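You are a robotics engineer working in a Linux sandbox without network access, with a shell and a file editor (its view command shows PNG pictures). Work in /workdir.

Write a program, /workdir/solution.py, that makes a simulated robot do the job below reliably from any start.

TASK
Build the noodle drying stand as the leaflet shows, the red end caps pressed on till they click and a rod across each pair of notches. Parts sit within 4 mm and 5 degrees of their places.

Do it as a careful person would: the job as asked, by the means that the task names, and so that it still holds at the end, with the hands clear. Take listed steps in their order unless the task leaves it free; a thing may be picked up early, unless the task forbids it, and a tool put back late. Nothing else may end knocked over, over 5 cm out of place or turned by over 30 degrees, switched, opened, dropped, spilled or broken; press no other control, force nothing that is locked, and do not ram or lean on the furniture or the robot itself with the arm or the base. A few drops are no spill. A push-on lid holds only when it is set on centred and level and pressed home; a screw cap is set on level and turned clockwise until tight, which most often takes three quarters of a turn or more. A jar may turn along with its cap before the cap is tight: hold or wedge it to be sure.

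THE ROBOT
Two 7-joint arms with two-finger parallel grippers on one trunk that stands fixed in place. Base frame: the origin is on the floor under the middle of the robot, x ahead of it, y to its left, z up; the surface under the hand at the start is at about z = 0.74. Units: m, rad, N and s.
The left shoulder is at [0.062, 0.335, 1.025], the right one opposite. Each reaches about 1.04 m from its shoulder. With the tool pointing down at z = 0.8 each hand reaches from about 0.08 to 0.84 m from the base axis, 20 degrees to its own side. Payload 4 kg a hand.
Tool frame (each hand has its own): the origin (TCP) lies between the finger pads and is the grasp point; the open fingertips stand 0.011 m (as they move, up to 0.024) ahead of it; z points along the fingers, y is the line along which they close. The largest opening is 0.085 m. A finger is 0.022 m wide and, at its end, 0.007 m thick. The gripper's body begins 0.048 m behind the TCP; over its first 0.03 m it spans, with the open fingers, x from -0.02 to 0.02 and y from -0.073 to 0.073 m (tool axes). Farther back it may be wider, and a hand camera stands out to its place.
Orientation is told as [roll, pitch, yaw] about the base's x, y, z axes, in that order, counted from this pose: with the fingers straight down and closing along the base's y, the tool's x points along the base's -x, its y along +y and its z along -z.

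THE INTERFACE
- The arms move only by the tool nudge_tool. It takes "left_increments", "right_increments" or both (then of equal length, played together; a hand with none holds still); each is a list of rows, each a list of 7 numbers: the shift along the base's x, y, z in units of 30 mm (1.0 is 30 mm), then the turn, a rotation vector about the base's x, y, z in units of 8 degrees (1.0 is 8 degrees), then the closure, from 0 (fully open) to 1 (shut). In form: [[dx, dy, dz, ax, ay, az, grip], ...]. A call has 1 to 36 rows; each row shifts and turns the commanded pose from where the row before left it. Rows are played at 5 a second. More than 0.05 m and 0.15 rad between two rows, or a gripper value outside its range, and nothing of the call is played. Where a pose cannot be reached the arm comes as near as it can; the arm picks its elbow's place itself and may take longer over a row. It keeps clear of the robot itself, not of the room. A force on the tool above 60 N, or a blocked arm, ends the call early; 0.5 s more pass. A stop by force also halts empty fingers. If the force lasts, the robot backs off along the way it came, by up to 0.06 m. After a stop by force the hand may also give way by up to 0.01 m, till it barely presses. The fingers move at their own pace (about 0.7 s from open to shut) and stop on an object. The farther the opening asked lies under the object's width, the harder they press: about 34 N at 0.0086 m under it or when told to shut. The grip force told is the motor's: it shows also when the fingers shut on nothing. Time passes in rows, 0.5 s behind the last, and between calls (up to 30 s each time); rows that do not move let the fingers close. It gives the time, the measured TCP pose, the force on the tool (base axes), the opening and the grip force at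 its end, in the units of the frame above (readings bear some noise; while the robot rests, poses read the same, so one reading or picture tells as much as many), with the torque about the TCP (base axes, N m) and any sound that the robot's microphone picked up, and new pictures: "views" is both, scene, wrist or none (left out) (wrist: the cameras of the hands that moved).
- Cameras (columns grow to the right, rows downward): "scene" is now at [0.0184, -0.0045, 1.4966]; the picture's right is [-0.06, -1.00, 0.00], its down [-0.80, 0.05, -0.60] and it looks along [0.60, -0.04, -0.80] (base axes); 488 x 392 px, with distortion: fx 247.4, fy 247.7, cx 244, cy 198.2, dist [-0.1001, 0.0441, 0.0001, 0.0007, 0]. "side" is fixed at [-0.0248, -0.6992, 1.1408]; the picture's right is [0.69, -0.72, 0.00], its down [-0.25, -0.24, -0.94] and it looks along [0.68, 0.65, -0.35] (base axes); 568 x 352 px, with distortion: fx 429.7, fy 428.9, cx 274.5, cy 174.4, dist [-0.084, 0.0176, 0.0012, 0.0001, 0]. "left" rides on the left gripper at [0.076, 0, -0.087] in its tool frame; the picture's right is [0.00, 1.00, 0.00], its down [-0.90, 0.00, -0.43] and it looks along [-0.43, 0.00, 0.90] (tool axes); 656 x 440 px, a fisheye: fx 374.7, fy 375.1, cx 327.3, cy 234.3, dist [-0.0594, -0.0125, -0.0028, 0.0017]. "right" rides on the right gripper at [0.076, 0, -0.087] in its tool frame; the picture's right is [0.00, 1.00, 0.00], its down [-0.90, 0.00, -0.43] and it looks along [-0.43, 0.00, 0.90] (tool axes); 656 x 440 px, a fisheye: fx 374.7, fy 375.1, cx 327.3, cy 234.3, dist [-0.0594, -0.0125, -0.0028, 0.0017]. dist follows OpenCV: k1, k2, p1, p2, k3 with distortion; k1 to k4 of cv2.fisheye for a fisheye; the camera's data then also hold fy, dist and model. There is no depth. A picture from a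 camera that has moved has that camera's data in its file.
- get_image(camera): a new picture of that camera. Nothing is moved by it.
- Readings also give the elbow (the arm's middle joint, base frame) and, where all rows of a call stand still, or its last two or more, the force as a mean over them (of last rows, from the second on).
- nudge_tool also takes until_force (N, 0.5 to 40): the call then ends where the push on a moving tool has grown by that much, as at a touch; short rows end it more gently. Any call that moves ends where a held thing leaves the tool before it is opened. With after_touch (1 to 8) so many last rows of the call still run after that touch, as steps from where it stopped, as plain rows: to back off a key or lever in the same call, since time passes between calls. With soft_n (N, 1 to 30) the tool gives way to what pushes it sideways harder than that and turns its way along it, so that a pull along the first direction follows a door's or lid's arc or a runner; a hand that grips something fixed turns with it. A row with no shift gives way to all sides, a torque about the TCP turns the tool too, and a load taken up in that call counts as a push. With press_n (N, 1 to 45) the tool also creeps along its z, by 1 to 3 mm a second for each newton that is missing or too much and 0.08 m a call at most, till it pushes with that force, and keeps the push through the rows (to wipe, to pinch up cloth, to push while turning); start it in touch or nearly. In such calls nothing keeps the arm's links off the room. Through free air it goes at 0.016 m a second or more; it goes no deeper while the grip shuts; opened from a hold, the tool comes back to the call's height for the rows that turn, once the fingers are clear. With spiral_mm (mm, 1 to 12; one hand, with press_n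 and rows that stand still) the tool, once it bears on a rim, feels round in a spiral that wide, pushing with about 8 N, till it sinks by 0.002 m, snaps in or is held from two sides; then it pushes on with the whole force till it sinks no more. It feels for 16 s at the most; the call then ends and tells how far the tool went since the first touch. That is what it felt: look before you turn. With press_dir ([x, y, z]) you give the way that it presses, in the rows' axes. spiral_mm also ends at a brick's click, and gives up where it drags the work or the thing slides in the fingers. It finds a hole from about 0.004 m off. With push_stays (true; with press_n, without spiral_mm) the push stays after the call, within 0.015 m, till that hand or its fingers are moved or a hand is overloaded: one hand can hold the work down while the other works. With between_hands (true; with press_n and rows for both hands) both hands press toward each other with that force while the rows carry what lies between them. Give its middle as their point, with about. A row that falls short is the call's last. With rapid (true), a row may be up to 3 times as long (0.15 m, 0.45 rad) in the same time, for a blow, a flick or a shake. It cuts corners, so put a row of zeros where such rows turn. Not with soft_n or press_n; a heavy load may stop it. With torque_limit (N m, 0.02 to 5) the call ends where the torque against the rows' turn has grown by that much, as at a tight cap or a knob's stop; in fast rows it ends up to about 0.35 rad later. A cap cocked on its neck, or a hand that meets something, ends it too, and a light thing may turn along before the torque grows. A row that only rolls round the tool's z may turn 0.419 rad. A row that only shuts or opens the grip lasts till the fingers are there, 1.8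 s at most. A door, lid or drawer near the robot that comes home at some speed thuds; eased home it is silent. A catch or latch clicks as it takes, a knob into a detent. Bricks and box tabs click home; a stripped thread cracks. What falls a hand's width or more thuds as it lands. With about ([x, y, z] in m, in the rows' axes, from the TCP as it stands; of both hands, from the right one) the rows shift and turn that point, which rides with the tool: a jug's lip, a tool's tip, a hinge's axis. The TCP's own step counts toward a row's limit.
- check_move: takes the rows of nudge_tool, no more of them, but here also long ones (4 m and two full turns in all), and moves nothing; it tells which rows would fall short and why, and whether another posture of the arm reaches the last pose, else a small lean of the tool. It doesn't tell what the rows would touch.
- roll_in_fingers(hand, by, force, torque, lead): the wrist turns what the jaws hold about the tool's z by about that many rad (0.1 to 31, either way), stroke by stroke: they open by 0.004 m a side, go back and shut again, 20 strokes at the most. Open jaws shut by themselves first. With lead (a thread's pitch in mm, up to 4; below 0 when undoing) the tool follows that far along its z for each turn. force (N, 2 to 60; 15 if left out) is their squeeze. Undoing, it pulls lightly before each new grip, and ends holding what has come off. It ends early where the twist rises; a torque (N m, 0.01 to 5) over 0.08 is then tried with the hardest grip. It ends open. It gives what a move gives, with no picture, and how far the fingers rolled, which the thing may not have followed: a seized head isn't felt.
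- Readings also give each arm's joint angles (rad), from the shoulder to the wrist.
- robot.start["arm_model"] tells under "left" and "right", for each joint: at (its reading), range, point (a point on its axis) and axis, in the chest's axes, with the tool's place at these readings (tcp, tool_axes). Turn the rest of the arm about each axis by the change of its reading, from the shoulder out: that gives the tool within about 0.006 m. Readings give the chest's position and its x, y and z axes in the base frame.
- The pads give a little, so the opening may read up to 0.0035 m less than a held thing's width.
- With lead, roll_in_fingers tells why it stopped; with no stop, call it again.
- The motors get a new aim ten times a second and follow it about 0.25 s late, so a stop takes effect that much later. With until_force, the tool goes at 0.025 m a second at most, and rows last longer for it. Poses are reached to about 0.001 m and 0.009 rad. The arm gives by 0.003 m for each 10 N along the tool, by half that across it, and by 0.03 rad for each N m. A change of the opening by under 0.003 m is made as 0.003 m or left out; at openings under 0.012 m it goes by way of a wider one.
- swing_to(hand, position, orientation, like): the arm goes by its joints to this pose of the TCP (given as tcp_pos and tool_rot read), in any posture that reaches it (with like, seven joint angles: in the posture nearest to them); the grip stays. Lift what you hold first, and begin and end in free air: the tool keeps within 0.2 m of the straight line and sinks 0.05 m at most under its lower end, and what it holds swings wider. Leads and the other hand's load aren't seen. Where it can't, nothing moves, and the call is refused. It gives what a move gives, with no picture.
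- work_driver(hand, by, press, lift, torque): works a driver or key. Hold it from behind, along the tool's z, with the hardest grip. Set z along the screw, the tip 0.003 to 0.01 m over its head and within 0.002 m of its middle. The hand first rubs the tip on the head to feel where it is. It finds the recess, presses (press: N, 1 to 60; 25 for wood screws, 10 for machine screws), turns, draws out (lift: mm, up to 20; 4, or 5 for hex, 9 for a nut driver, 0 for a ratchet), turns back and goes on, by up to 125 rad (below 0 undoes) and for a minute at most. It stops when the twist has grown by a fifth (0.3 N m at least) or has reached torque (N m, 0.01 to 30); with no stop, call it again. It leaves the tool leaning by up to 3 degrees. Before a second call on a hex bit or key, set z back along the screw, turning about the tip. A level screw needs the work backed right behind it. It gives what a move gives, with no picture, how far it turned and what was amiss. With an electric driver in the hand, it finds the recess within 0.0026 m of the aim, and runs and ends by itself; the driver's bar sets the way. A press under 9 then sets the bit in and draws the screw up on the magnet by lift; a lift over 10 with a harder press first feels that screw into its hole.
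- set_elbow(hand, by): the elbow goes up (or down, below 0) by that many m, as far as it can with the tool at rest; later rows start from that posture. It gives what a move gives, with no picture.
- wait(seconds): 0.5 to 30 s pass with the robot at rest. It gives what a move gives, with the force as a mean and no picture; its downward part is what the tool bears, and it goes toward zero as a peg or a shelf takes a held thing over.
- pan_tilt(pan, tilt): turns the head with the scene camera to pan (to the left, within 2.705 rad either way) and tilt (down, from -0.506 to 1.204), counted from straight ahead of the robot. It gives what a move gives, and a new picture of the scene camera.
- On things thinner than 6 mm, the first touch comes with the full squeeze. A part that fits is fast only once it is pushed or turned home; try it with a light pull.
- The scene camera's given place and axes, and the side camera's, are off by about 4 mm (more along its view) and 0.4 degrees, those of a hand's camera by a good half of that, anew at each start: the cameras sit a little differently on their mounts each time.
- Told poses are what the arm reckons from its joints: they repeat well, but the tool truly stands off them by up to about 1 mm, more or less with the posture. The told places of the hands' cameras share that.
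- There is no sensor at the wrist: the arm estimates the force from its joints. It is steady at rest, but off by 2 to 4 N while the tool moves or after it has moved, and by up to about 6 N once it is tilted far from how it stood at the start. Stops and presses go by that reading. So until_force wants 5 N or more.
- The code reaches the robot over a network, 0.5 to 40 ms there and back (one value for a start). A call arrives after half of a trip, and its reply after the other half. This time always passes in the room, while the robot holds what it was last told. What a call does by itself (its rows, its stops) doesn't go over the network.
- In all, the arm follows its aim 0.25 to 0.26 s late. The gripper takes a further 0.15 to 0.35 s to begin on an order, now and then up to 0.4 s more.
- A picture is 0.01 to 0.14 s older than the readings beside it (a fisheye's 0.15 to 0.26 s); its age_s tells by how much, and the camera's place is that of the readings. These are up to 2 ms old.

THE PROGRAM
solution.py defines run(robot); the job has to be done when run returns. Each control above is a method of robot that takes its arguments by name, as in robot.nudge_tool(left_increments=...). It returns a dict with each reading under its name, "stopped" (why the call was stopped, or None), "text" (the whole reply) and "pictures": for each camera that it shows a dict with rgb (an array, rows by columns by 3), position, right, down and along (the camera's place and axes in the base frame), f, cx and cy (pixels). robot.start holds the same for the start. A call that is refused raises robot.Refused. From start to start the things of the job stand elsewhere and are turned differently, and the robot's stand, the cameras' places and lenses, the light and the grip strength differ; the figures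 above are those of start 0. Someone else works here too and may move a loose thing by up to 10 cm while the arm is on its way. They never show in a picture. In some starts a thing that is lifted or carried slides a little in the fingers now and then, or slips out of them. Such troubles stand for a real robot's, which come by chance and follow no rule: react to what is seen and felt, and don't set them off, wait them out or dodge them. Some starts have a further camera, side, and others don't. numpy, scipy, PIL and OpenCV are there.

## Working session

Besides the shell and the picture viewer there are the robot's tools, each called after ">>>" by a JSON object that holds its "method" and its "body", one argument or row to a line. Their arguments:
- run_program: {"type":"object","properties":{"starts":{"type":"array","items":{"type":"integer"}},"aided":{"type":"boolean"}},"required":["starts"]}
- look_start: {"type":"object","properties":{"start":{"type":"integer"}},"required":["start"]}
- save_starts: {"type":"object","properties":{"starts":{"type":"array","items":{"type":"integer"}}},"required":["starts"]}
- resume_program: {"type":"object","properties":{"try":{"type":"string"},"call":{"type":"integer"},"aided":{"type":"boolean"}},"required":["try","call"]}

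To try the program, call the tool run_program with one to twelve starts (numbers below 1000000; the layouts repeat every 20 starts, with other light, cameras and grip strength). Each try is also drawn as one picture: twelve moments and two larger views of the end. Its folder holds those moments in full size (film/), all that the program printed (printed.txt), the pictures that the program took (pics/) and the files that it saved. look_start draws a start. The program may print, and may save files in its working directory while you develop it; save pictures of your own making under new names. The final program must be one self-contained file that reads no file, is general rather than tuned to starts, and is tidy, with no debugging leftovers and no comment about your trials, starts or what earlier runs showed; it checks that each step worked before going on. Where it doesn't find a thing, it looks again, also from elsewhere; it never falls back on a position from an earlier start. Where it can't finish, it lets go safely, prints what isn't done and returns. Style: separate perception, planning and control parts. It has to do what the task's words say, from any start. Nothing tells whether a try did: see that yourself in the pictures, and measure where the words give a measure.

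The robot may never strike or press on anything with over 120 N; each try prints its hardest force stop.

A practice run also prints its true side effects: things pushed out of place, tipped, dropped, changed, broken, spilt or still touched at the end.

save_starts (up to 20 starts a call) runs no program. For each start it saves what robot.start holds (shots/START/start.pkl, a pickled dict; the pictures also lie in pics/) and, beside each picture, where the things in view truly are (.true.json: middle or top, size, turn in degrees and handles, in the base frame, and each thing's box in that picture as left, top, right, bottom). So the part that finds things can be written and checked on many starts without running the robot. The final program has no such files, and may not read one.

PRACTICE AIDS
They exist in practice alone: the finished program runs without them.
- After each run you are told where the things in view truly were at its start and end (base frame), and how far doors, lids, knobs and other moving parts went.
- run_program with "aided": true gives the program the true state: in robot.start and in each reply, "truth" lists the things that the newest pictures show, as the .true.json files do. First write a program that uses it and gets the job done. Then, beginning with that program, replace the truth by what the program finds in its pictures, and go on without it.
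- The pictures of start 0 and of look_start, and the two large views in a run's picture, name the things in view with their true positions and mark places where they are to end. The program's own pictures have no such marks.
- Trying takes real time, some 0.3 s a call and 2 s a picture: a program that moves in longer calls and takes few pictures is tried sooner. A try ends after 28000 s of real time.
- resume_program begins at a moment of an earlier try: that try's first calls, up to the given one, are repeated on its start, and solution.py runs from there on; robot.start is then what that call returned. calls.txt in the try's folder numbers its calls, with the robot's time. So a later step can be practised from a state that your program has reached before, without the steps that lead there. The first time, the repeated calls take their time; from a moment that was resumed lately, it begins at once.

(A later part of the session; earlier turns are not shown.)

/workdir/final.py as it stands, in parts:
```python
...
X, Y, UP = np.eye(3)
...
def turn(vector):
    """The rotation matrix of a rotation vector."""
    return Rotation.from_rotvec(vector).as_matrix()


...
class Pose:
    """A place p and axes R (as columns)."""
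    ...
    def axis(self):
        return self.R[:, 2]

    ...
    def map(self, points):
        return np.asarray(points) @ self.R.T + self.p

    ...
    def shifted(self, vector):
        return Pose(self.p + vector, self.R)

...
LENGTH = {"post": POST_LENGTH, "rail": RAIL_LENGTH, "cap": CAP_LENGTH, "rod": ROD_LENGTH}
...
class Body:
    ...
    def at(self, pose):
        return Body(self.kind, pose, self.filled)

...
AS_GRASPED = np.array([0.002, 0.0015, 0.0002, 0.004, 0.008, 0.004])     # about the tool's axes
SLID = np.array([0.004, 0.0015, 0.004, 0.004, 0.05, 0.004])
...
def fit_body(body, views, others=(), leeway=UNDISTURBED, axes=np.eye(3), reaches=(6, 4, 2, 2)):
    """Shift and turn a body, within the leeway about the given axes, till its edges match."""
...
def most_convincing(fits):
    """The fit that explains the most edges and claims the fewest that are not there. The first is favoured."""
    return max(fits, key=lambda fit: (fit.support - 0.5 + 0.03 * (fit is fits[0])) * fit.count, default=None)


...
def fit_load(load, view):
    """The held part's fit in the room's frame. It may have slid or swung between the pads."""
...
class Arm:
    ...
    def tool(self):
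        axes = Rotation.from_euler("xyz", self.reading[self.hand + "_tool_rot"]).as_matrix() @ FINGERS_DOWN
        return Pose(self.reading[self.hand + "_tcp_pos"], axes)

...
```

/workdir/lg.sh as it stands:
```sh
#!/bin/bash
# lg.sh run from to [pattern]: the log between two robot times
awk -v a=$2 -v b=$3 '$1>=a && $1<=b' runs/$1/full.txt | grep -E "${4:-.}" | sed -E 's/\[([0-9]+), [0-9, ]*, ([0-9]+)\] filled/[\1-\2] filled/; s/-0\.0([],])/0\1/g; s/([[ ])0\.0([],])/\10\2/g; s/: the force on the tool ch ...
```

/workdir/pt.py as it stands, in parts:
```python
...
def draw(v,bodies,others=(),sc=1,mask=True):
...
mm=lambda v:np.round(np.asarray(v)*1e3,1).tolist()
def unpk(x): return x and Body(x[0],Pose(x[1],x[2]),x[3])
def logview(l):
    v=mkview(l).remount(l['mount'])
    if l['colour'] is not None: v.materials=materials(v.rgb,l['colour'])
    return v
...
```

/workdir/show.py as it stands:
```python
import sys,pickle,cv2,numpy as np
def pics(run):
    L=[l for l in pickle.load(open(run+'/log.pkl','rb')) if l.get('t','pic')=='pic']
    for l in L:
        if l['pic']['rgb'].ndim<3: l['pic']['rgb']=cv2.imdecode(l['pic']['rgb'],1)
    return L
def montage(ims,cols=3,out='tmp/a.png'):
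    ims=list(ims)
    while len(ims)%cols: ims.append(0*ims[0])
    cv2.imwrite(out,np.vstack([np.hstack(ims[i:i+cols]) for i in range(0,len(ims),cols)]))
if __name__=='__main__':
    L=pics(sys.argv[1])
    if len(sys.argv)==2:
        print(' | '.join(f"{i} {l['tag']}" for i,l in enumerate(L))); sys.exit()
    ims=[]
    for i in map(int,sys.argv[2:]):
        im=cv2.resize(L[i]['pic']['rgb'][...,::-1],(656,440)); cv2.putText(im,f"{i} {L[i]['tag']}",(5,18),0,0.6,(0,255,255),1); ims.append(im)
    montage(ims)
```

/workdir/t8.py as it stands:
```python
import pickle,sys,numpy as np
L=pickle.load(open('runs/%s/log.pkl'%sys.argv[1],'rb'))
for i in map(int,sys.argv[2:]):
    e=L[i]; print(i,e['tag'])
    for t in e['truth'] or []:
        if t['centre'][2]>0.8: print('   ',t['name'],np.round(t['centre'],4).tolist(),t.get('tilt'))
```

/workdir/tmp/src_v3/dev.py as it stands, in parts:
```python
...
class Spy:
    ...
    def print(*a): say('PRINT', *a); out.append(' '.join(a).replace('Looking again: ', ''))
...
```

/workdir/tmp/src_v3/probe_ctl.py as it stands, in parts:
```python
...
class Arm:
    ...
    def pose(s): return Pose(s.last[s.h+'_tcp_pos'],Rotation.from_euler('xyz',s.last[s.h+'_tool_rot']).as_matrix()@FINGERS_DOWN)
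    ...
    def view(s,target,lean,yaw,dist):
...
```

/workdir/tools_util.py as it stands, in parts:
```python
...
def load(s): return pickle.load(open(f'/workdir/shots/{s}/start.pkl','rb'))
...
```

```bash
cd /workdir && for s in 529 535 533; do echo == $s; grep -n -B6 -A0 "did not close" runs/024_start$s/full.txt | cut -c1-220; n=$(grep -n "did not close" runs/024_start$s/full.txt | head -1 | cut -d: -f1); tail -n +$n runs/024_start$s/full.txt | grep -m1 SURVEY | cut -c1-330; done
```

```text
== 529
182- 393.6 c210     right 8 [0.475, 0.0787, 0.9607] F [-1.9, 0.5, 27.5] w 0.0  ['heard: snap']
183- 395.4 c212   choose 2.5s 1.5
184- 395.4 c212 PICK right cap [0.395, -0.273, 0.751] [-0.0, -0.0, 1.0] at [0.395, -0.273, 0.768] lean [-0.0, -0.0] yaw 1.6 out [-0.0, 0.0, 0.05] q [0.9, 0.7, 0.2, 1.1, -0.2, 1.4, -2.2]
185- 403.0 c215   look 56 pick cap right
186- 403.0 c215   grasp cap 0.95 0.93 n40 [0.4, 0.4, 0.3] rot 0.1 terr [-52.1, 5.2, -0.0] tilt 0
187- 406.7 c217     right 11 [0.396, -0.2725, 0.7682] F [0.0, 0.8, 1.5] w 0.0348  
188: 409.7 c219 PRINT Looking again: the fingers did not close on a cap.
 449.2 c243 SURVEY 4.5s True [57, 58, 59, 60, 61, 62, 63, 64, 65, 66] filled 8 lacking [0, 0, 0, 0] [('cap', [0.385, -0.322, 0.751], 1.0), ('cap', [0.489, -0.282, 0.751], 1.0)]
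== 535
172- 351.4 c204     right 8 [0.5475, -0.2574, 0.9608] F [-0.4, -0.3, 27.3] w 0.0  ['heard: snap']
173- 353.3 c206   choose 1.0s 4
174- 353.3 c206 PICK right cap [0.433, -0.375, 0.751] [-0.0, -0.0, 1.0] at [0.433, -0.375, 0.772] lean [0.0, -0.0] yaw 2.1 out [-0.0, -0.0, 0.05] q [0.3, 0.5, 0.2, 1.4, -0.1, 1.2, -1.6]
175- 358.9 c209   look 47 pick cap right
176- 358.9 c209   grasp cap 0.90 0.93 n40 [-3.5, 4.0, 0.2] rot 0.0 terr [35.6, -34.6, 0.2] tilt 0
177- 362.6 c211     right 11 [0.4304, -0.3703, 0.7709] F [0.5, -0.1, 2.7] w 0.0349  
178: 365.9 c213 PRINT Looking again: the fingers did not close on a cap.
 404.1 c236 SURVEY 4.2s True [48, 49, 50, 51, 52, 53, 54, 55, 56, 57] filled 9 lacking [0, 0, 0, 0] [('cap', [0.384, -0.327, 0.751], 1.0)]
== 533
187- 411.5 c220     right 8 [0.5406, -0.1182, 0.9605] F [-0.5, -0.8, 15.9] w 0.0  ['heard: snap']
188- 413.3 c222   choose 0.9s 1.5
189- 413.3 c222 PICK left rod [0.622, 0.4, 0.746] [-1.0, -0.031, 0.0] at [0.634, 0.4, 0.766] lean [0.0, -0.0] yaw -3.1 out [0.0, 0.0, 0.05] q [-0.5, 0.4, -0.1, 1.2, 0.1, 1.6, 2.0]
190- 425.6 c226   look 50 pick rod left
191- 425.6 c226   grasp rod 0.98 0.94 n81 [-1.0, 1.1, -0.6] rot 0.3 terr [-35.1, -29.8, -0.8] tilt 90
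192- 429.2 c228     left 11 [0.6334, 0.4017, 0.7646] F [-0.7, -0.9, 1.6] w 0.0244  
193: 432.0 c230 PRINT Looking again: the fingers did not close on a rod.
 475.7 c255 SURVEY 3.9s True [51, 52, 53, 54, 55, 56, 57, 58, 59, 60] filled 10 lacking [0, 0, 0, 0] [('rod', [0.533, 0.184, 0.757], -0.0), ('rod', [0.602, 0.254, 0.758], -0.1), ('rod', [0.533, 0.22, 0.757], 0.0), ('rod', [0.533, 0.328, 0.758], 0.0), ('rod', [0.533, 0.29, 0.757], -0.0), ('rod', [0.659, 0.44, 0.751], 0.1)]
```

```bash
cd /workdir && cat > t10.py <<'E'
import re,glob,numpy as np,collections
R=collections.defaultdict(list)
for f in sorted(glob.glob('runs/02[2-9]_*/full.txt')):
    kind=None
    for l in open(f):
        m=re.search(r'look (\d+) hover (\D+)',l)
        if m: idx,kind=m.group(1),m.group(2)
        m=re.search(r'load ([\d.]+) ([\d.]+) n(\d+) (\[.*?\]) rot (\S+) (?:terr (\[.*?\]))?',l)
        if m: R[kind].append((f[5:-9],idx,float(m[1]),float(m[2]),int(m[3]),eval(m[4]),eval(m[6]) if m[6] else None))
for k,r in R.items():
    s=np.array([0.6*x[2]+0.4*x[3] for x in r]); print(k,len(r),'support pct',np.percentile(s,[0,2,10,50,90]).round(2),'ends',np.percentile([x[3] for x in r],[0,2,10,50]).round(2),'n',np.percentile([x[4] for x in r],[0,10,50]))
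    for x in sorted(r,key=lambda x:0.6*x[2]+0.4*x[3])[:7]: print('   ',x)
E
python t10.py
```

```text
post 80 support pct [0.63 0.65 0.77 0.9  0.94] ends [0.42 0.51 0.64 0.87] n [74. 90. 99.]
    ('024_start531', '39', 0.77, 0.42, 110, [1.2, 0.1, -0.0], [4.9, 1.7, -0.3])
    ('024_start531', '40', 0.77, 0.46, 110, [-0.4, 0.3, -0.0], [4.7, 1.6, -0.0])
    ('024_start531', '28', 0.66, 0.64, 110, [0.0, 1.0, -0.0], [-0.5, -1.1, -0.6])
    ('024_start531', '38', 0.74, 0.54, 110, [0.2, -0.1, -0.0], [5.7, 1.7, 10.1])
    ('024_start538', '24', 0.75, 0.62, 99, [0.3, 0.5, -0.1], [0.2, -1.3, -0.3])
    ('024_start531', '37', 0.82, 0.54, 110, [6.9, 0.8, -9.6], [6.0, 1.7, 9.5])
    ('024_start524', '27', 0.77, 0.66, 95, [-0.7, 0.5, 0.0], [1.7, -0.3, 0.0])
rail 38 support pct [0.61 0.65 0.72 0.79 0.83] ends [0.44 0.45 0.51 0.59] n [51.  52.7 54.5]
    ('024_start523', '33', 0.71, 0.47, 60, [13.3, 0.7, 0.9], [-3.7, 72.7, -0.3])
    ('023_start317', '33', 0.81, 0.44, 56, [0.2, 0.5, 0.1], [0.1, 1.0, 1.7])
    ('024_start536', '33', 0.81, 0.48, 53, [-0.5, -0.0, -0.1], [0.0, -1.6, -0.7])
    ('024_start522', '33', 0.73, 0.68, 52, [0.3, 0.8, -0.0], [1.0, 1.5, -1.0])
    ('024_start523', '34', 0.81, 0.59, 60, [0.5, 0.3, -0.0], [-3.5, 73.5, -0.4])
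    ('023_start14', '47', 0.83, 0.58, 55, [-0.4, 1.2, 0.0], [0.7, 0.2, 0.1])
    ('023_start300', '33', 0.85, 0.55, 53, [0.1, 0.0, -0.0], [0.5, 0.7, -0.4])
cap 68 support pct [0.66 0.72 0.81 0.9  0.94] ends [0.72 0.72 0.8  0.89] n [40. 40. 40.]
    ('023_start5', '68', 0.62, 0.72, 40, [0.8, -0.6, -0.0], [6.9, -244.0, 24.3])
    ('023_start5', '230', 0.67, 0.72, 40, [-0.1, -0.1, 0.0], [0.9, -0.3, 0.5])
    ('023_start317', '48', 0.81, 0.72, 40, [1.1, 0.1, 0.0], [-0.0, 0.0, 0.9])
    ('023_start100', '41', 0.71, 0.89, 40, [0.0, -0.1, -0.0], [100.4, 304.6, 198.8])
    ('023_start100', '50', 0.81, 0.8, 40, [-0.1, -0.4, 0.0], [0.4, -0.3, 0.4])
    ('023_start300', '48', 0.81, 0.8, 40, [0.0, 0.1, 0.0], [0.4, 0.3, 0.0])
    ('023_start317', '39', 0.81, 0.8, 40, [0.4, -0.0, 0.0], [-0.0, -0.3, 0.3])
rod 103 support pct [0.66 0.69 0.75 0.84 0.87] ends [0.55 0.55 0.65 0.85] n [48. 59. 61.]
    ('023_start6', '66', 0.66, 0.67, 48, [-0.9, 0.1, -0.0], [2.8, -0.6, -1.2])
    ('024_start538', '66', 0.74, 0.55, 59, [0.5, 0.3, -0.0], [0.7, -0.2, -0.2])
    ('024_start531', '79', 0.72, 0.63, 48, [-0.0, 0.0, -0.0], [1.2, 1.0, -0.2])
    ('024_start531', '76', 0.82, 0.55, 61, [0.2, 0.3, -0.0], [-0.6, 0.1, -0.2])
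    ('024_start538', '54', 0.77, 0.65, 63, [-0.0, -0.1, -0.0], [0.2, 0.1, -0.5])
    ('024_start524', '66', 0.79, 0.65, 63, [-0.8, 0.3, -0.0], [-0.7, -0.4, 0.3])
    ('024_start524', '60', 0.8, 0.65, 61, [-0.6, 0.2, -0.0], [-1.3, -0.7, 0.3])
```

```bash
cd /workdir && cat v9.py; cat mk.sh; grep -n "NOTCH\|RAIL_LENGTH\|ROD_LENGTH" src/1_geometry.py | head -20; ls runs | grep -c .; du -sh runs; df -h /workdir | tail -1
```

```text
# v9.py run idx...: the held part's fit, zoomed on its far end
exec(open('pt.py').read())
L=pics(sys.argv[1]); ims=[]
for i in map(int,sys.argv[2:]):
    l=L[i]; v=logview(l); b=unpk(l['load']); f=fit_load(b,v); tip=f.pose.map(-LENGTH[b.kind]/2*UP*(b.kind=='post')*0.9)
    h=36 if b.kind=='post' else 80; sc=320//2//h*1 if b.kind!='post' else 5
    ims.append(cv2.resize(crop(v,[f.body],tip,h,sc+1),(400,400)))
montage(ims,4)
#!/bin/bash
# mk.sh: final program;  mk.sh dev [extra]: with the logging wrapper
cd /workdir; cat src/[1-5]_*.py > final.py; cp final.py solution.py
[ -n "$1" ] && cat src/dev.py $2 >> solution.py
python -m py_compile solution.py; wc -l final.py
29:RAIL_LENGTH, RAIL_WIDTH, RAIL_HEIGHT = 0.276, 0.022, 0.020
30:NOTCHES = np.arange(-2.5, 3) * 0.036
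31:NOTCH_WIDTH, NOTCH_DEPTH = 0.014, 0.008
33:ROD_LENGTH, ROD_RADIUS = 0.190, 0.006
167:    cuts = np.add.outer(NOTCHES, both(NOTCH_WIDTH)).ravel()
168:    return np.r_[-RAIL_LENGTH / 2, cuts, RAIL_LENGTH / 2].reshape(-1, 2)
172:NOTCH_FLOOR = RAIL_HEIGHT / 2 - NOTCH_DEPTH
180:    "rail": [box((-RAIL_HEIGHT / 2, NOTCH_FLOOR), both(RAIL_WIDTH), both(RAIL_LENGTH))]
183:    "rod": [cylinder(ROD_RADIUS, *both(ROD_LENGTH))],
188:LENGTH = {"post": POST_LENGTH, "rail": RAIL_LENGTH, "cap": CAP_LENGTH, "rod": ROD_LENGTH}
200:        "rod": [Pose((0, y, rail + NOTCH_FLOOR + ROD_RADIUS), axes_along(X)) for y in NOTCHES],
72
1.1G	runs
/dev/vda        252G  2.9G   79G   4% /
```

```bash
cd /workdir && cat pt.py; cat > t11.py <<'E'
exec(open('pt.py').read())
import glob
for f in sorted(glob.glob('runs/024_*'))[:6]:
    L=pics(f[5:])
    for i,l in enumerate(L):
        if l['tag'].startswith('hover rail'):
            v=logview(l); b=unpk(l['load']); f0=fit_load(b,v)
            out=[]
            for k in (0,-1,1,-2,2,-3,3):
                g=fit_body(f0.body.at(f0.pose.shifted(0.036*k*v.tool.R[:,0])),[v],(),SLID,v.tool.R,(8,6,4,2))
                out.append('%d: %.2f %.2f n%d (%.0f)'%(k,g.sides,g.ends,g.count,(g.support-.5)*g.count))
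            print(f[5:],i,' | '.join(out))
E
python t11.py
```

```text
import sys,time,importlib.util
import glob
exec(''.join(open(f).read() for f in sorted(glob.glob('src/[1-5]_*.py'))))
from show import pics,montage
def mkview(l):
    tool=Pose(*l['pose'])
    if l['cam'] not in SIDE: return View(l['pic'])
    return View(l['pic'],tool,l['w'])
def draw(v,bodies,others=(),sc=1,mask=True):
    im=np.clip(v.rgb,0,255).astype(np.uint8)[...,::-1].copy()
    if mask: im[v.unblocked<0.5]+=np.uint8([40,0,0])
    im=cv2.resize(im,None,fx=sc,fy=sc,interpolation=cv2.INTER_CUBIC)
    for b in bodies:
        m=Matches(v,b,[s for o in bodies if o is not b for s in o.solids()]+list(others),2.0)
        for p,ok in zip(v.project(m.points),m.found&(np.abs(m.offsets)<1.3)):
            cv2.circle(im,tuple(np.round(((p+0.5)*sc-0.5)*16).astype(int)),12,(0,255,0) if ok else (255,0,255),-1,cv2.LINE_AA,4)
    return im

def setup(r):
    L=pics(r); out={}
    for h in SIDE:
        V=[mkview(l) for l in L if l['cam']==h]
        b=fit_body(Body('base',find_base(V[0])),V[:1],(),LYING_FLAT,reaches=(12,8,6,4,2)).pose
        x,f=calibrate(V,b)
        for v in V: v.remount(x)
        c=table_colour(V,f)
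        for v in V: v.materials=materials(v.rgb,c)
        out[h]=(V,f,c,x)
    return L,out

KIND={'noodle rod':'rod','notched rail':'rail','post':'post','red end cap':'cap','wooden base':'base'}
def tbody(t):
    k=KIND[t['name']]; y=np.radians(t['yaw'])
    if k=='base': R=turn((y+np.pi/2)*UP)
    elif k=='rail': R=axes_along(heading(y))
    elif t['tilt']>45: R=axes_along(heading(y+np.pi/2))
    else: R=np.eye(3)
    return Body(k,Pose(t['centre'],R))
def truths(L):
    T={}
    for l in L:
        for t in l['truth'] or []:
            if t['name'] in KIND: T[(t['name'],tuple(np.round(t['centre'],2)))]=t
    return [tbody(t) for t in T.values()]
mm=lambda v:np.round(np.asarray(v)*1e3,1).tolist()

def unpk(x): return x and Body(x[0],Pose(x[1],x[2]),x[3])
def logview(l):
    v=mkview(l).remount(l['mount'])
    if l['colour'] is not None: v.materials=materials(v.rgb,l['colour'])
    return v
def crop(v,bodies,centre,half=70,sc=4,others=()):
    im=draw(v,bodies,others,sc=sc,mask=False); c=v.project(np.asarray(centre)); 
    return cv2.getRectSubPix(im,(2*half*sc,2*half*sc),tuple(float(x) for x in c*sc))Traceback (most recent call last):
  File "/workdir/t11.py", line 4, in <module>
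    L=pics(f[5:])
  File "/workdir/show.py", line 3, in pics
    L=[l for l in pickle.load(open(run+'/log.pkl','rb')) if l.get('t','pic')=='pic']
                              ~~~~^^^^^^^^^^^^^^^^^^^^^
FileNotFoundError: [Errno 2] No such file or directory: '024_start521/log.pkl'
```

```bash
cd /workdir && sed -i 's/L=pics(f\[5:\])/L=pics(f)/' t11.py && python t11.py
```

```text
024_start521 34 0: 0.81 0.68 n53 (14) | -1: 0.76 0.63 n59 (12) | 1: 0.81 0.68 n53 (14) | -2: 0.74 0.38 n66 (6) | 2: 0.74 0.62 n70 (13) | -3: 0.76 0.32 n56 (5) | 3: 0.76 0.55 n58 (10)
024_start521 37 0: 0.96 0.65 n53 (18) | -1: 0.90 0.57 n61 (16) | 1: 0.96 0.65 n53 (18) | -2: 0.78 0.36 n66 (7) | 2: 0.87 0.59 n70 (18) | -3: 0.74 0.26 n52 (2) | 3: 0.88 0.58 n58 (15)
024_start522 33 0: 0.72 0.72 n51 (11) | -1: 0.61 0.32 n63 (-0) | 1: 0.33 0.57 n47 (-3) | -2: 0.56 0.17 n61 (-6) | 2: 0.38 0.40 n41 (-5) | -3: 0.32 0.47 n58 (-7) | 3: 0.30 0.42 n49 (-7)
024_start522 36 0: 0.90 0.68 n55 (17) | -1: 0.78 0.58 n67 (13) | 1: 0.86 0.68 n55 (16) | -2: 0.78 0.36 n66 (7) | 2: 0.77 0.69 n70 (17) | -3: 0.59 0.31 n61 (-1) | 3: 0.76 0.61 n58 (12)
024_start523 33 0: 0.74 0.50 n60 (9) | -1: 0.77 0.50 n62 (10) | 1: 0.76 0.42 n68 (8) | -2: 0.87 0.68 n73 (22) | 2: 0.68 0.48 n70 (7) | -3: 0.76 0.44 n61 (8) | 3: 0.64 0.39 n58 (2)
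024_start523 34 0: 0.81 0.59 n60 (13) | -1: 0.81 0.61 n62 (14) | 1: 0.76 0.48 n70 (10) | -2: 0.90 0.62 n73 (21) | 2: 0.71 0.52 n70 (9) | -3: 0.80 0.44 n61 (9) | 3: 0.68 0.42 n58 (4)
024_start523 47 0: 0.76 0.65 n55 (12) | -1: 0.67 0.55 n68 (8) | 1: 0.76 0.65 n55 (12) | -2: 0.66 0.34 n68 (2) | 2: 0.74 0.59 n70 (13) | -3: 0.61 0.32 n58 (-0) | 3: 0.80 0.58 n58 (12)
024_start524 33 0: 0.97 0.68 n55 (19) | -1: 0.94 0.60 n63 (19) | 1: 0.97 0.68 n55 (19) | -2: 0.83 0.36 n68 (10) | 2: 0.87 0.64 n70 (19) | -3: 0.76 0.20 n54 (2) | 3: 0.80 0.61 n58 (13)
024_start524 36 0: 0.96 0.62 n53 (17) | -1: 0.87 0.54 n64 (15) | 1: 0.96 0.62 n53 (17) | -2: 0.81 0.34 n66 (8) | 2: 0.94 0.55 n70 (20) | -3: 0.86 0.23 n54 (6) | 3: 0.88 0.66 n58 (17)
024_start527 33 0: 0.97 0.68 n55 (19) | -1: 0.85 0.58 n68 (16) | 1: 0.97 0.68 n55 (19) | -2: 0.83 0.38 n68 (10) | 2: 0.94 0.64 n70 (22) | -3: 0.83 0.39 n59 (9) | 3: 0.84 0.58 n58 (14)
024_start527 36 0: 0.95 0.62 n78 (25) | -1: 0.46 0.31 n74 (-7) | 1: 0.73 0.41 n80 (8) | -2: 0.55 0.24 n73 (-5) | 2: 0.32 0.33 n62 (-11) | -3: 0.35 0.39 n58 (-8) | 3: 0.20 0.38 n54 (-12)
024_start528 33 0: 0.89 0.65 n53 (16) | -1: 0.68 0.55 n66 (8) | 1: 0.89 0.65 n53 (16) | -2: 0.59 0.29 n66 (-2) | 2: 0.90 0.59 n70 (20) | -3: 0.62 0.32 n62 (0) | 3: 0.84 0.61 n58 (14)
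024_start528 36 0: 0.89 0.50 n68 (16) | -1: 0.49 0.37 n73 (-4) | 1: 0.41 0.44 n80 (-7) | -2: 0.28 0.19 n70 (-18) | 2: 0.39 0.40 n65 (-7) | -3: 0.50 0.38 n55 (-3) | 3: 0.21 0.37 n54 (-12)
```

```bash
cd /workdir && ./lg.sh 024_start531 150 330 | grep -v "look .* survey" | grep -v "refit_stand" | sed -n 1,60p
```

```text
 151.9 c73   look 29 done right
 151.9 c73   check_seat post 0.98 0.88 n91 [-0.6, 0.2, -0.8] rot 0.1 terr [-1.3, -0.6, -0.6] tilt 0
 151.9 c73   choose 6.2s 1.5
 151.9 c73 PICK right post [0.553, -0.238, 0.831] [0, 0, 1.0] at [0.551, -0.239, 0.884] lean [0.13, -0.22] yaw -2.6 out [0, 0, 0.05] q [0.7, 0.8, 0.5, 1.1, -0.3, 1.3, -0.3]
 161.2 c75   look 30 pick post right
 161.2 c75   grasp post 0.96 0.60 n90 [-0.7, -0.6, -0.1] rot 0.2 terr [-0.3, -1.7, 0.2] tilt 0
 164.7 c77     right 10 [0.5501, -0.2395, 0.8846] F [0.9, -1.5, -1.2] w 0.0289  
 168.9 c79     right 12 [0.5507, -0.2396, 0.9186] F [1.7, -0.6, -1.4] w 0.016  
 174.7 c81     right 20 [0.5889, 0.1544, 1.091] F [0, -0.5, -1.9] w 0.016  ['right hand out of reach, approached as far as the arm can: row 14 (row 14: joint 4 at its end (1 is at the shoulder); short by 0.005 
 176.9 c83   look 31 hover post0 right
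 176.9 c83   load 0.92 0.88 n93 [0, 1.8, 0] rot 0.1 terr [0.5, -2.4, 0.1] tilt 0 0.0s
 176.9 c83   lined up at [0.603, 0.182, 0.89] lean [0.17, -0.19] yaw -2.4
 179.9 c85     right 12 [0.6033, 0.1823, 0.9133] F [2.1, -0.9, -0.7] w 0.016 stopped in row 7 (right hand)
 198.4 c86     right 3 [0.6037, 0.1827, 0.8883] F [-1.8, -0.2, 7.1] w 0.016  
 198.4 c86   lower True off [0.7, 0.4, -1.8]
 202.2 c90   look 32 done right
 202.2 c90   check_seat post 0.75 0.65 n92 [-0.2, -0.2, -0.3] rot 0.1 terr [0.2, -1.1, 0.6] tilt 0
 202.2 c90   choose 2.2s 1.5
 202.2 c90 PICK right post [0.443, -0.238, 0.831] [0, 0, 1.0] at [0.443, -0.238, 0.885] lean [0, 0] yaw -2.6 out [0, 0, 0.05] q [0.8, 1.0, 0.2, 0.6, -0.2, 1.3, 0]
 208.5 c92   look 33 pick post right
 208.5 c92   grasp post 0.95 0.86 n90 [-0.4, -0.5, -0.2] rot 0.2 terr [-0.3, -1.5, 0.1] tilt 0
 212.2 c94     right 11 [0.443, -0.2373, 0.8837] F [-0.6, -1.0, 1.6] w 0.0289  
 216.4 c96     right 12 [0.443, -0.2376, 0.9175] F [0.1, -1.4, -2.6] w 0.016  
 221.1 c99   look 34 hover post1 right
 221.1 c99   load 0.88 0.90 n105 [0.2, 1.2, 0] rot 0.1 terr [-0.3, -1.3, 0] tilt 0 0.0s
 221.1 c99   lined up at [0.486, 0.191, 0.888] lean [0, 0] yaw -2.7
 225.9 c101     right 13 [0.4861, 0.1919, 0.8887] F [1.1, -2.3, 2.5] w 0.016  
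 225.9 c101   lower True off [0.1, 0.5, 0.6]
 229.1 c104   look 35 done right
 229.1 c104   check_seat post 0.84 0.76 n92 [-0.1, -0.1, 0] rot 0.0 terr [0.2, -1.1, 0.7] tilt 0
 229.1 c104   choose 0.5s 1.5
 229.1 c104 PICK right post [0.609, -0.238, 0.831] [0, 0, 1.0] at [0.609, -0.238, 0.885] lean [0, 0] yaw -2.6 out [0, 0, 0.05] q [0.9, 1.0, 0.3, 0.6, -0.2, 1.6, -0.3]
 233.4 c106   look 36 pick post right
 233.4 c106   grasp post 0.93 0.88 n90 [-0.5, -0.8, -0.1] rot 0.2 terr [0.3, -1.5, 0.2] tilt 0
 236.9 c108     right 10 [0.6089, -0.2384, 0.8839] F [1.8, -0.8, -0.2] w 0.0289  
 241.3 c110     right 12 [0.6094, -0.2386, 0.9178] F [0.1, -0.2, -1.4] w 0.016  
 245.1 c113   look 37 hover post3 right
 245.1 c113   load 0.82 0.54 n110 [6.9, 0.8, -9.6] rot -6.5 terr [6.0, 1.7, 9.5] tilt 1 0.7s
 246.8 c115   look 38 hover post3 right
 246.8 c115   load 0.74 0.54 n110 [0.2, -0.1, 0] rot 0.1 terr [5.7, 1.7, 10.1] tilt 7 0.0s
 246.8 c115   lined up at [0.462, -0.058, 0.878] lean [0.05, -0.09] yaw -2.7
 251.4 c119     right 14 [0.4613, -0.059, 0.9032] F [0.2, -0.1, -0.3] w 0.0156 stopped in row 7 (right hand)
 268.6 c120     right 3 [0.4578, -0.0608, 0.9024] F [1.5, -4.4, 8.7] w 0.0156  
 268.6 c120   lower False off [-3.7, -2.9, 24.1]
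 271.3 c124   look 39 hover post3 right
 271.3 c124   load 0.77 0.42 n110 [1.2, 0.1, 0] rot 0.3 terr [4.9, 1.7, -0.3] tilt 11 0.0s
 271.3 c124   lined up at [0.462, -0.058, 0.879] lean [0.06, -0.08] yaw -2.7
 274.2 c126     right 13 [0.4614, -0.0583, 0.9031] F [1.8, 0.4, -0.3] w 0.0156 stopped in row 7 (right hand)
 291.3 c127     right 3 [0.4613, -0.0584, 0.903] F [-0.8, -1.4, 6.8] w 0.0156  
 291.3 c127   lower False off [-0.3, -0.3, 24.2]
 294.0 c131   look 40 hover post3 right
 294.0 c131   load 0.77 0.46 n110 [-0.4, 0.3, 0] rot 0.3 terr [4.7, 1.6, 0] tilt 11 0.0s
 294.0 c131   lined up at [0.461, -0.058, 0.879] lean [0.06, -0.08] yaw -2.7
 296.8 c133     right 13 [0.4606, -0.0579, 0.903] F [0.8, -0.7, 0.8] w 0.0156 stopped in row 6 (right hand)
 314.0 c134     right 3 [0.461, -0.0573, 0.9027] F [-1.2, -1.6, 7.2] w 0.0156  
 314.0 c134   lower False off [-0.4, 0.4, 24.1]
 316.7 c138   look 41 hover post3 right
 316.7 c138   load 0.92 0.94 n74 [-6.0, 0.7, -0.9] rot 11.0 terr [-0.2, -2.2, 0.1] tilt 11 1.0s
 318.9 c140   look 42 hover post3 right
 318.9 c140   load 0.92 0.87 n74 [0.2, -0.1, 0] rot -0.0 terr [0, -1.7, 0.5] tilt 0 0.0s
```

```bash
cd /workdir && ./lg.sh 024_start531 318 345 | grep -v "refit_stand" | head -8; python t8.py 024_start531 37 38 39 41 | grep -v "0.836\]"; python - <<'E'
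exec(open('pt.py').read())
L=pics('runs/024_start531'); ims=[]
for i in (37,38,39,41):
    l=L[i]; v=logview(l); b=unpk(l['load']); print(i,mm(v.tool.p),mm(b.pose.p),b.pose.axis.round(3))
    f0=fit_body(b.at(v.tool@b.pose),[v],(),AS_GRASPED,v.tool.R,(8,6,4,2)); print(f0.sides,f0.ends)
    f=fit_load(b,v)
    if i in (37,41): ims+= [draw(v,[f0.body],sc=2,mask=False)[380:860,400:900],draw(v,[f.body],sc=2,mask=False)[380:860,400:900]]
montage(ims,4)
E
```

```text
 318.9 c140   look 42 hover post3 right
 318.9 c140   load 0.92 0.87 n74 [0.2, -0.1, 0] rot -0.0 terr [0, -1.7, 0.5] tilt 0 0.0s
 318.9 c140   lined up at [0.473, -0.05, 0.878] lean [-0.04, 0.08] yaw -2.7
 323.0 c142     right 13 [0.4728, -0.0505, 0.8792] F [-0.5, -2.4, 5.1] w 0.0156  
 323.0 c142   lower True off [-0.6, -0.1, 0.8]
 326.8 c146   look 43 done right
 326.8 c146   check_seat post 0.95 0.91 n92 [0, 0.1, 0.1] rot 0.1 terr [0.7, -1.5, -0.5] tilt 0
 326.8 c146   choose 0.1s 1.5
37 hover post3
    post [0.486, -0.03, 0.873] 1
38 hover post3
    post [0.479, -0.032, 0.863] 7
39 hover post3
    post [0.481, -0.032, 0.873] 11
41 hover post3
    post [0.48, -0.031, 0.873] 11
37 [486.0, -30.8, 925.9] [-0.2, 0.0, 52.9] [-0.006 -0.    -1.   ]
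0.5846153846153846 0.4659090909090909
38 [474.1, -34.9, 915.4] [6.8, 0.8, 43.3] [ 0.107 -0.001 -0.994]
0.7384615384615385 0.5612244897959183
39 [474.6, -35.3, 915.0] [7.0, 0.7, 43.3] [ 0.106 -0.001 -0.994]
0.7692307692307693 0.37755102040816324
41 [474.1, -34.9, 915.1] [7.7, 1.1, 43.3] [ 0.095 -0.009 -0.995]
0.7538461538461538 0.35714285714285715
```

View /workdir/tmp/a.png

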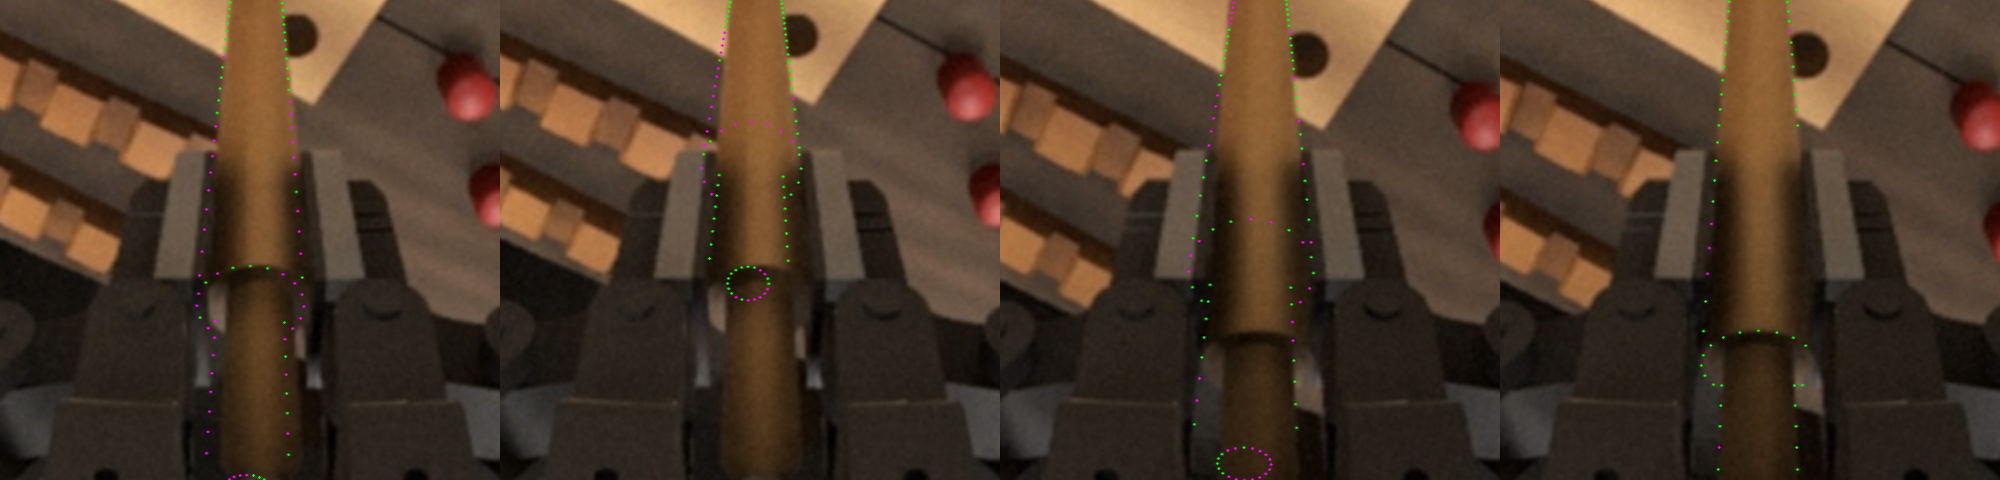

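```bash
cd /workdir && cat > t12.py <<'E'
exec(open('pt.py').read())
import glob,collections
rng=np.random.default_rng(0)
def mk(SL,sure):
    def fit_load(load, view):
        def fit(poses, leeway):
            bodies = [load.at(view.tool @ pose) for pose in poses]
            return most_convincing([fit_body(body, [view], (), leeway, view.tool.R, (8, 6, 4, 2)) for body in bodies])
        best, slid = fit([load.pose], AS_GRASPED), fit([load.pose], SL)
        if not best.good or best.support<sure:
            steps, grip = (0, 0.007, -0.007, 0.014, -0.014), 0.012 * UP
            slid = fit([Pose(grip + (x, 0, z), turn(swing * Y)) @ load.pose.shifted(-grip)
                        for x, z, swing in itertools.product(steps, steps, (0, 0.12, -0.12, 0.25, -0.25))], SL)
        return slid if slid.support > best.support + 0.08 else best
    return fit_load
S2=np.array([0.004, 0.0015, 0.004, 0.015, 0.05, 0.015])
V={'old':mk(SLID,0),'loose':mk(S2,0),'loose75':mk(S2,0.75)}
kinds=sys.argv[1].split(',')
E=collections.defaultdict(list)
for f in sorted(glob.glob('runs/024_*')):
    L=pics(f); n=collections.Counter()
    for i,l in enumerate(L):
        if l['tag'].startswith('hover') and l['load'] and l['load'][0] in kinds and L[i-1]['tag']!=l['tag'] and not(f.endswith('523') and i==33):
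            b=unpk(l['load']); n[b.kind]+=1
            if n[b.kind] not in ((1,4) if b.kind!='rail' else (1,2)): continue
            v=logview(l); ref=fit_body(b.at(v.tool@b.pose),[v],(),AS_GRASPED,v.tool.R,(8,6,4,2))
            pts=np.outer((-0.5,) if b.kind in('post','cap') else (-.4,.4),LENGTH[b.kind]*UP)
            for k in range(3):
                g=0.012*UP; d=rng.uniform(-1,1,3)*(0.011,0.011*(b.kind=='post')+0.004*(b.kind!='post'),0.15)*(k>0)
                p=b.at(Pose(g+(d[0],0,d[1]),turn(d[2]*Y))@b.pose.shifted(-g))
                for name,fl in V.items():
                    r=fl(p,v); e=np.linalg.norm(r.pose.map(pts)-ref.pose.map(pts),axis=1).max()*1e3
                    E[b.kind,k>0,name].append(e)
for k,e in sorted(E.items()): e=np.array(e); print(k,len(e),'med %.1f'%np.median(e),'>3mm',(e>3).sum(),'>6mm',(e>6).sum())
E
(OMP_NUM_THREADS=1 python t12.py post,cap > tmp/o1 & OMP_NUM_THREADS=1 python t12.py rail,rod > tmp/o2; wait); cat tmp/o1 tmp/o2
```

```text
('cap', False, 'loose') 22 med 0.0 >3mm 0 >6mm 0
('cap', False, 'loose75') 22 med 0.0 >3mm 0 >6mm 0
('cap', False, 'old') 22 med 0.0 >3mm 0 >6mm 0
('cap', True, 'loose') 44 med 1.8 >3mm 7 >6mm 1
('cap', True, 'loose75') 44 med 1.8 >3mm 8 >6mm 1
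('cap', True, 'old') 44 med 1.8 >3mm 9 >6mm 1
('post', False, 'loose') 24 med 0.0 >3mm 1 >6mm 1
('post', False, 'loose75') 24 med 0.0 >3mm 1 >6mm 1
('post', False, 'old') 24 med 0.0 >3mm 1 >6mm 1
('post', True, 'loose') 48 med 0.9 >3mm 13 >6mm 9
('post', True, 'loose75') 48 med 0.6 >3mm 9 >6mm 7
('post', True, 'old') 48 med 0.9 >3mm 14 >6mm 7
('rail', False, 'loose') 23 med 0.0 >3mm 2 >6mm 1
('rail', False, 'loose75') 23 med 0.0 >3mm 3 >6mm 1
('rail', False, 'old') 23 med 0.0 >3mm 2 >6mm 1
('rail', True, 'loose') 46 med 2.8 >3mm 16 >6mm 3
('rail', True, 'loose75') 46 med 2.7 >3mm 15 >6mm 3
('rail', True, 'old') 46 med 2.7 >3mm 17 >6mm 2
('rod', False, 'loose') 22 med 0.0 >3mm 1 >6mm 1
('rod', False, 'loose75') 22 med 0.0 >3mm 1 >6mm 1
('rod', False, 'old') 22 med 0.0 >3mm 1 >6mm 1
('rod', True, 'loose') 44 med 5.7 >3mm 41 >6mm 21
('rod', True, 'loose75') 44 med 5.3 >3mm 38 >6mm 20
('rod', True, 'old') 44 med 6.7 >3mm 40 >6mm 24
```

```bash
cd /workdir && python - <<'E'
import re,glob,numpy as np
for f in sorted(glob.glob('runs/0*/full.txt')):
    kind=None
    for l in open(f):
        m=re.search(r'look (\d+) hover (\D+)',l)
        if m: idx,kind=m.group(1),m.group(2)
        m=re.search(r'load ([\d.]+) ([\d.]+) n(\d+) (\[.*?\]) rot (\S+) (?:terr (\[.*?\]) tilt (\d+))?',l)
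        if m and (np.linalg.norm(eval(m[4]))>3 or abs(float(m[5]))>2 or m[6] and 3.5<np.linalg.norm(eval(m[6]))<30): print(f[5:-9],idx,kind,m[0])
E
cat runs/02[2-4]*/printed.txt | cut -c1-150
```

```text
013_start6 36 post load 0.67 0.80 n107 [1.3, 1.3, 0.9] rot 1.7 terr [1.5, -0.7, -3.3] tilt 2
013_start6 37 post load 0.86 0.66 n110 [-3.4, 1.0, -1.0] rot -3.2 terr [-0.7, -1.5, -1.7] tilt 4
013_start8 41 cap load 0.88 0.94 n40 [-3.5, 0.5, 5.2] rot 12.7 terr [-1.2, 4.4, -6.2] tilt 0
013_start8 42 cap load 0.65 0.91 n40 [0.1, 0.7, 0.0] rot -6.4 terr [-1.2, 4.9, -4.9] tilt 13
013_start8 43 cap load 0.53 0.94 n40 [0.4, 0.6, -0.3] rot -0.9 terr [-1.8, 3.6, -4.6] tilt 6
013_start8 44 cap load 0.82 0.94 n40 [-0.2, 0.5, 0.2] rot -0.3 terr [-1.4, 4.4, -5.7] tilt 6
013_start8 45 cap load 0.65 0.94 n40 [0.9, 0.8, -0.5] rot -0.7 terr [-1.5, 4.3, -4.6] tilt 7
013_start8 48 cap load 0.65 0.94 n40 [-2.2, 0.5, 3.9] rot 0.1 terr [-1.7, 1.9, -3.4] tilt 1
013_start8 51 cap load 0.65 0.91 n40 [-2.3, 0.8, 4.0] rot -0.2 terr [-2.3, -242.4, 20.5] tilt 0
013_start8 52 cap load 0.71 0.91 n40 [0.0, 0.8, -0.6] rot -3.2 terr [-3.3, -243.7, 27.0] tilt 0
013_start8 53 cap load 0.65 0.94 n40 [-1.0, 0.8, 1.8] rot 6.6 terr [-3.1, -243.3, 25.5] tilt 0
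013_start8 58 cap load 0.82 0.94 n40 [-2.0, 0.7, 2.9] rot 0.1 terr [-1.9, 3.6, -2.8] tilt 0
013_start8 72 rod load 0.86 0.63 n76 [0.4, 0.0, 0.5] rot 2.1 terr [-0.3, -0.9, -1.5] tilt 90
013_start8 73 rod load 0.82 0.69 n69 [0.2, -0.0, -0.7] rot -2.2 terr [-0.1, -1.0, -0.6] tilt 87
013_start8 74 rod load 0.84 0.67 n76 [-0.9, 0.2, 0.5] rot 2.8 terr [-1.2, -0.8, -1.1] tilt 89
015_start101 76 cap load 0.93 0.62 n31 [-3.7, 0.6, 3.6] rot -14.6 terr [37.1, 295.0, 195.1] tilt 0
015_start102 39 cap load 0.93 0.91 n28 [-0.3, 0.9, -0.7] rot -2.8 terr [91.0, 302.8, 199.3] tilt 0
015_start102 43 cap load 0.93 0.79 n28 [-3.1, 0.7, 2.1] rot -17.0 terr [0.3, -3.0, -4.8] tilt 0
015_start102 44 cap load 0.67 0.62 n28 [0.3, -0.0, -0.0] rot 0.0 terr [0.5, -1.4, -4.4] tilt 17
015_start102 45 cap load 0.93 0.88 n24 [-0.4, 0.2, 0.1] rot -1.2 terr [0.8, -1.4, -5.6] tilt 16
015_start102 46 cap load 0.93 0.66 n30 [2.1, -0.1, -3.8] rot -11.4 terr [1.0, -1.2, -1.4] tilt 14
015_start103 48 cap load 0.60 0.87 n38 [-0.4, 1.1, 1.8] rot 4.7 terr [-122.0, -7.5, 23.1] tilt 0
015_start103 54 rod load 0.70 0.75 n59 [0.5, 0.7, -0.0] rot -0.0 terr [-1.7, -1.1, -3.4] tilt 90
015_start103 60 rod load 0.77 0.75 n59 [-0.1, 0.6, -0.0] rot 0.0 terr [-0.4, -1.9, -3.0] tilt 90
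015_start103 63 rod load 0.71 0.74 n68 [-0.0, 0.2, 3.6] rot 2.8 terr [-0.2, -1.8, -6.4] tilt 90
015_start103 64 rod load 0.72 0.88 n61 [-0.0, 0.2, -1.8] rot -1.5 terr [-1.0, -2.1, -4.2] tilt 87
015_start107 35 post load 0.94 0.73 n103 [-3.1, 0.0, -1.0] rot -3.1 terr [0.2, -1.2, -0.3] tilt 3
015_start107 63 cap load 0.93 0.52 n33 [-3.7, 0.9, 3.9] rot -14.0 terr [-1.0, 3.3, -4.9] tilt 0
015_start107 64 cap load 0.93 0.64 n32 [11.8, -0.2, -14.7] rot -16.4 terr [-0.9, -1.6, 13.1] tilt 14
015_start107 65 cap load 0.93 0.88 n31 [-5.8, -0.1, 9.4] rot 2.4 terr [-0.5, 0.0, -0.8] tilt 11
015_start109 26 post load 0.86 0.56 n110 [-2.9, -0.1, 8.3] rot -3.9 terr [-0.2, -1.5, -9.9] tilt 3
015_start109 27 post load 0.82 0.54 n110 [-0.5, 0.4, -0.0] rot 0.1 terr [-0.2, -1.1, -9.9] tilt 1
017_start311 33 rail load 0.81 0.65 n53 [-1.0, 0.1, 1.7] rot 0.6 terr [0.4, 1.5, -3.4] tilt 0
018_start401 124 rail load 0.97 0.90 n70 [-0.5, 0.1, 3.5] rot -1.3 terr [0.6, -0.0, -2.7] tilt 1
018_start404 37 post load 0.94 0.84 n108 [1.2, 0.0, -3.1] rot -0.7 terr [1.5, -0.6, -0.6] tilt 1
023_start100 24 post load 0.91 0.60 n100 [1.4, -0.2, 0.0] rot -0.0 terr [1.1, 1.0, 7.9] tilt 0
023_start100 25 post load 0.94 0.64 n101 [-1.8, -0.3, 0.1] rot -1.5 terr [0.3, 0.7, 5.7] tilt 3
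023_start100 26 post load 0.94 0.64 n107 [1.3, 0.2, 0.1] rot -0.2 terr [0.9, 0.2, 4.7] tilt 0
023_start5 245 rod load 0.75 0.85 n57 [0.4, -0.5, 5.2] rot 1.3 terr [-1.3, -0.2, -0.2] tilt 85
024_start521 30 post load 0.83 0.78 n90 [0.9, -0.6, -0.0] rot 0.6 terr [-0.3, 0.5, 8.7] tilt 0
024_start521 31 post load 0.89 0.74 n90 [0.6, 0.6, -0.0] rot 0.7 terr [-0.8, 0.2, -4.1] tilt 2
024_start523 33 rail load 0.71 0.47 n60 [13.3, 0.7, 0.9] rot -0.2 terr [-3.7, 72.7, -0.3] tilt 0
024_start531 37 post load 0.82 0.54 n110 [6.9, 0.8, -9.6] rot -6.5 terr [6.0, 1.7, 9.5] tilt 1
024_start531 38 post load 0.74 0.54 n110 [0.2, -0.1, -0.0] rot 0.1 terr [5.7, 1.7, 10.1] tilt 7
024_start531 39 post load 0.77 0.42 n110 [1.2, 0.1, -0.0] rot 0.3 terr [4.9, 1.7, -0.3] tilt 11
024_start531 40 post load 0.77 0.46 n110 [-0.4, 0.3, -0.0] rot 0.3 terr [4.7, 1.6, -0.0] tilt 11
024_start531 41 post load 0.92 0.94 n74 [-6.0, 0.7, -0.9] rot 11.0 terr [-0.2, -2.2, 0.1] tilt 11
024_start531 45 rail load 0.89 0.68 n56 [-0.5, 1.6, 9.4] rot -0.5 terr [1.2, 0.2, -1.6] tilt 0
024_start531 49 rail load 0.92 0.75 n51 [-0.2, 1.6, 5.2] rot 0.5 terr [1.3, -0.1, -1.5] tilt 1
024_start533 62 rod load 0.91 0.75 n63 [0.2, 0.5, 5.0] rot -3.1 terr [-1.4, 0.1, -0.4] tilt 87
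start 204.5 [0.4852, 0.082, 0.8813] [-0.3, 2.0, 0.9] 0.0155 stopped in row 6 (right hand): the force on the tool changed by as much as was asked; the 
look 205.2 [0.4855, 0.081, 0.8814] [-0.3, 2.6, 0.6] 0.0155 None [([0.537, -0.036, 0.755], 0), ([0.602, 0.082, 0.836], 0), ([0.483, 0.089, 0.861], 0)]
spiral 223.8 [0.4852, 0.0816, 0.8546] [-3.5, 1.0, 8.6] 0.0155 None [([0.535, -0.039, 0.755], 0), ([0.603, 0.079, 0.836], 0), ([0.483, 0.088, 0.837], 1
time_s: 223.8
left_tcp_pos: [0.4998, 0.5298, 1.0999]
left_tool_rot: [0.0, -0.002, 1.571]
left_force: [1.6, -0.8, -0.2]
left_mean force: [0.9, -0.85, -0.88]
left_ft_torque: [0.16, 0.18, -0.07]
left_grip_width: 0.0853
left_gripper_force: 0.0
left_joint angles: [-0.552, 0.424, -0.209, 1.155, 0.087, 1.571, 1.932]
left_elbow: [0.2039, 0.4251, 1.4091]
right_tcp_pos: [0.4852, 0.0816, 0.8546]
right_tool_rot: [-0.004, 0.846, -1.368]
right_force: [-3.5, 1.0, 8.6]
right_mean force: [-1.11, 1.13, 7.29]
right_ft_torque: [0.11, 0.43, 0.23]
right_grip_width: 0.0155
right_gripper_force: 25.4
right_joint angles: [-0.155, 1.107, -0.976, 1.611, 0.0, 0.524, 1.421]
right_elbow: [0.4282, -0.396, 1.2179]
right joi
look 224.5 [0.4852, 0.0816, 0.8546] [-3.3, 1.1, 8.4] 0.0155 None [([0.535, -0.039, 0.755], 0), ([0.603, 0.079, 0.836], 0), ([0.483, 0.088, 0.837], 1)]
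The stand is built. cpu 58 pics 80
no cap was found that can be grasped. | a cap is not where it was. | The stand is built. cpu 115 pics 134
The stand is built. cpu 59 pics 78
The stand is built. cpu 51 pics 78
a rail slipped out of the fingers. | a cap is not where it was. | no cap was found that can be grasped. | the fingers met something on their way to a 
The stand is built. cpu 97 pics 78
The stand is built. cpu 75 pics 79
The stand is built. cpu 97 pics 78
a rail is not seen to sit right. | the fingers met something on their way to a rail. | no rail was found that can be grasped. | no rail was found that
The stand is built. cpu 75 pics 78
The stand is built. cpu 66 pics 78
The stand is built. cpu 60 pics 78
a rail slipped out of the fingers. | the fingers did not close on a cap. | The stand is built. cpu 97 pics 101
The stand is built. cpu 167 pics 91
the fingers did not close on a rod. | The stand is built. cpu 120 pics 90
the fingers did not close on a cap. | The stand is built. cpu 73 pics 89
The stand is built. cpu 88 pics 88
The stand is built. cpu 74 pics 78
```

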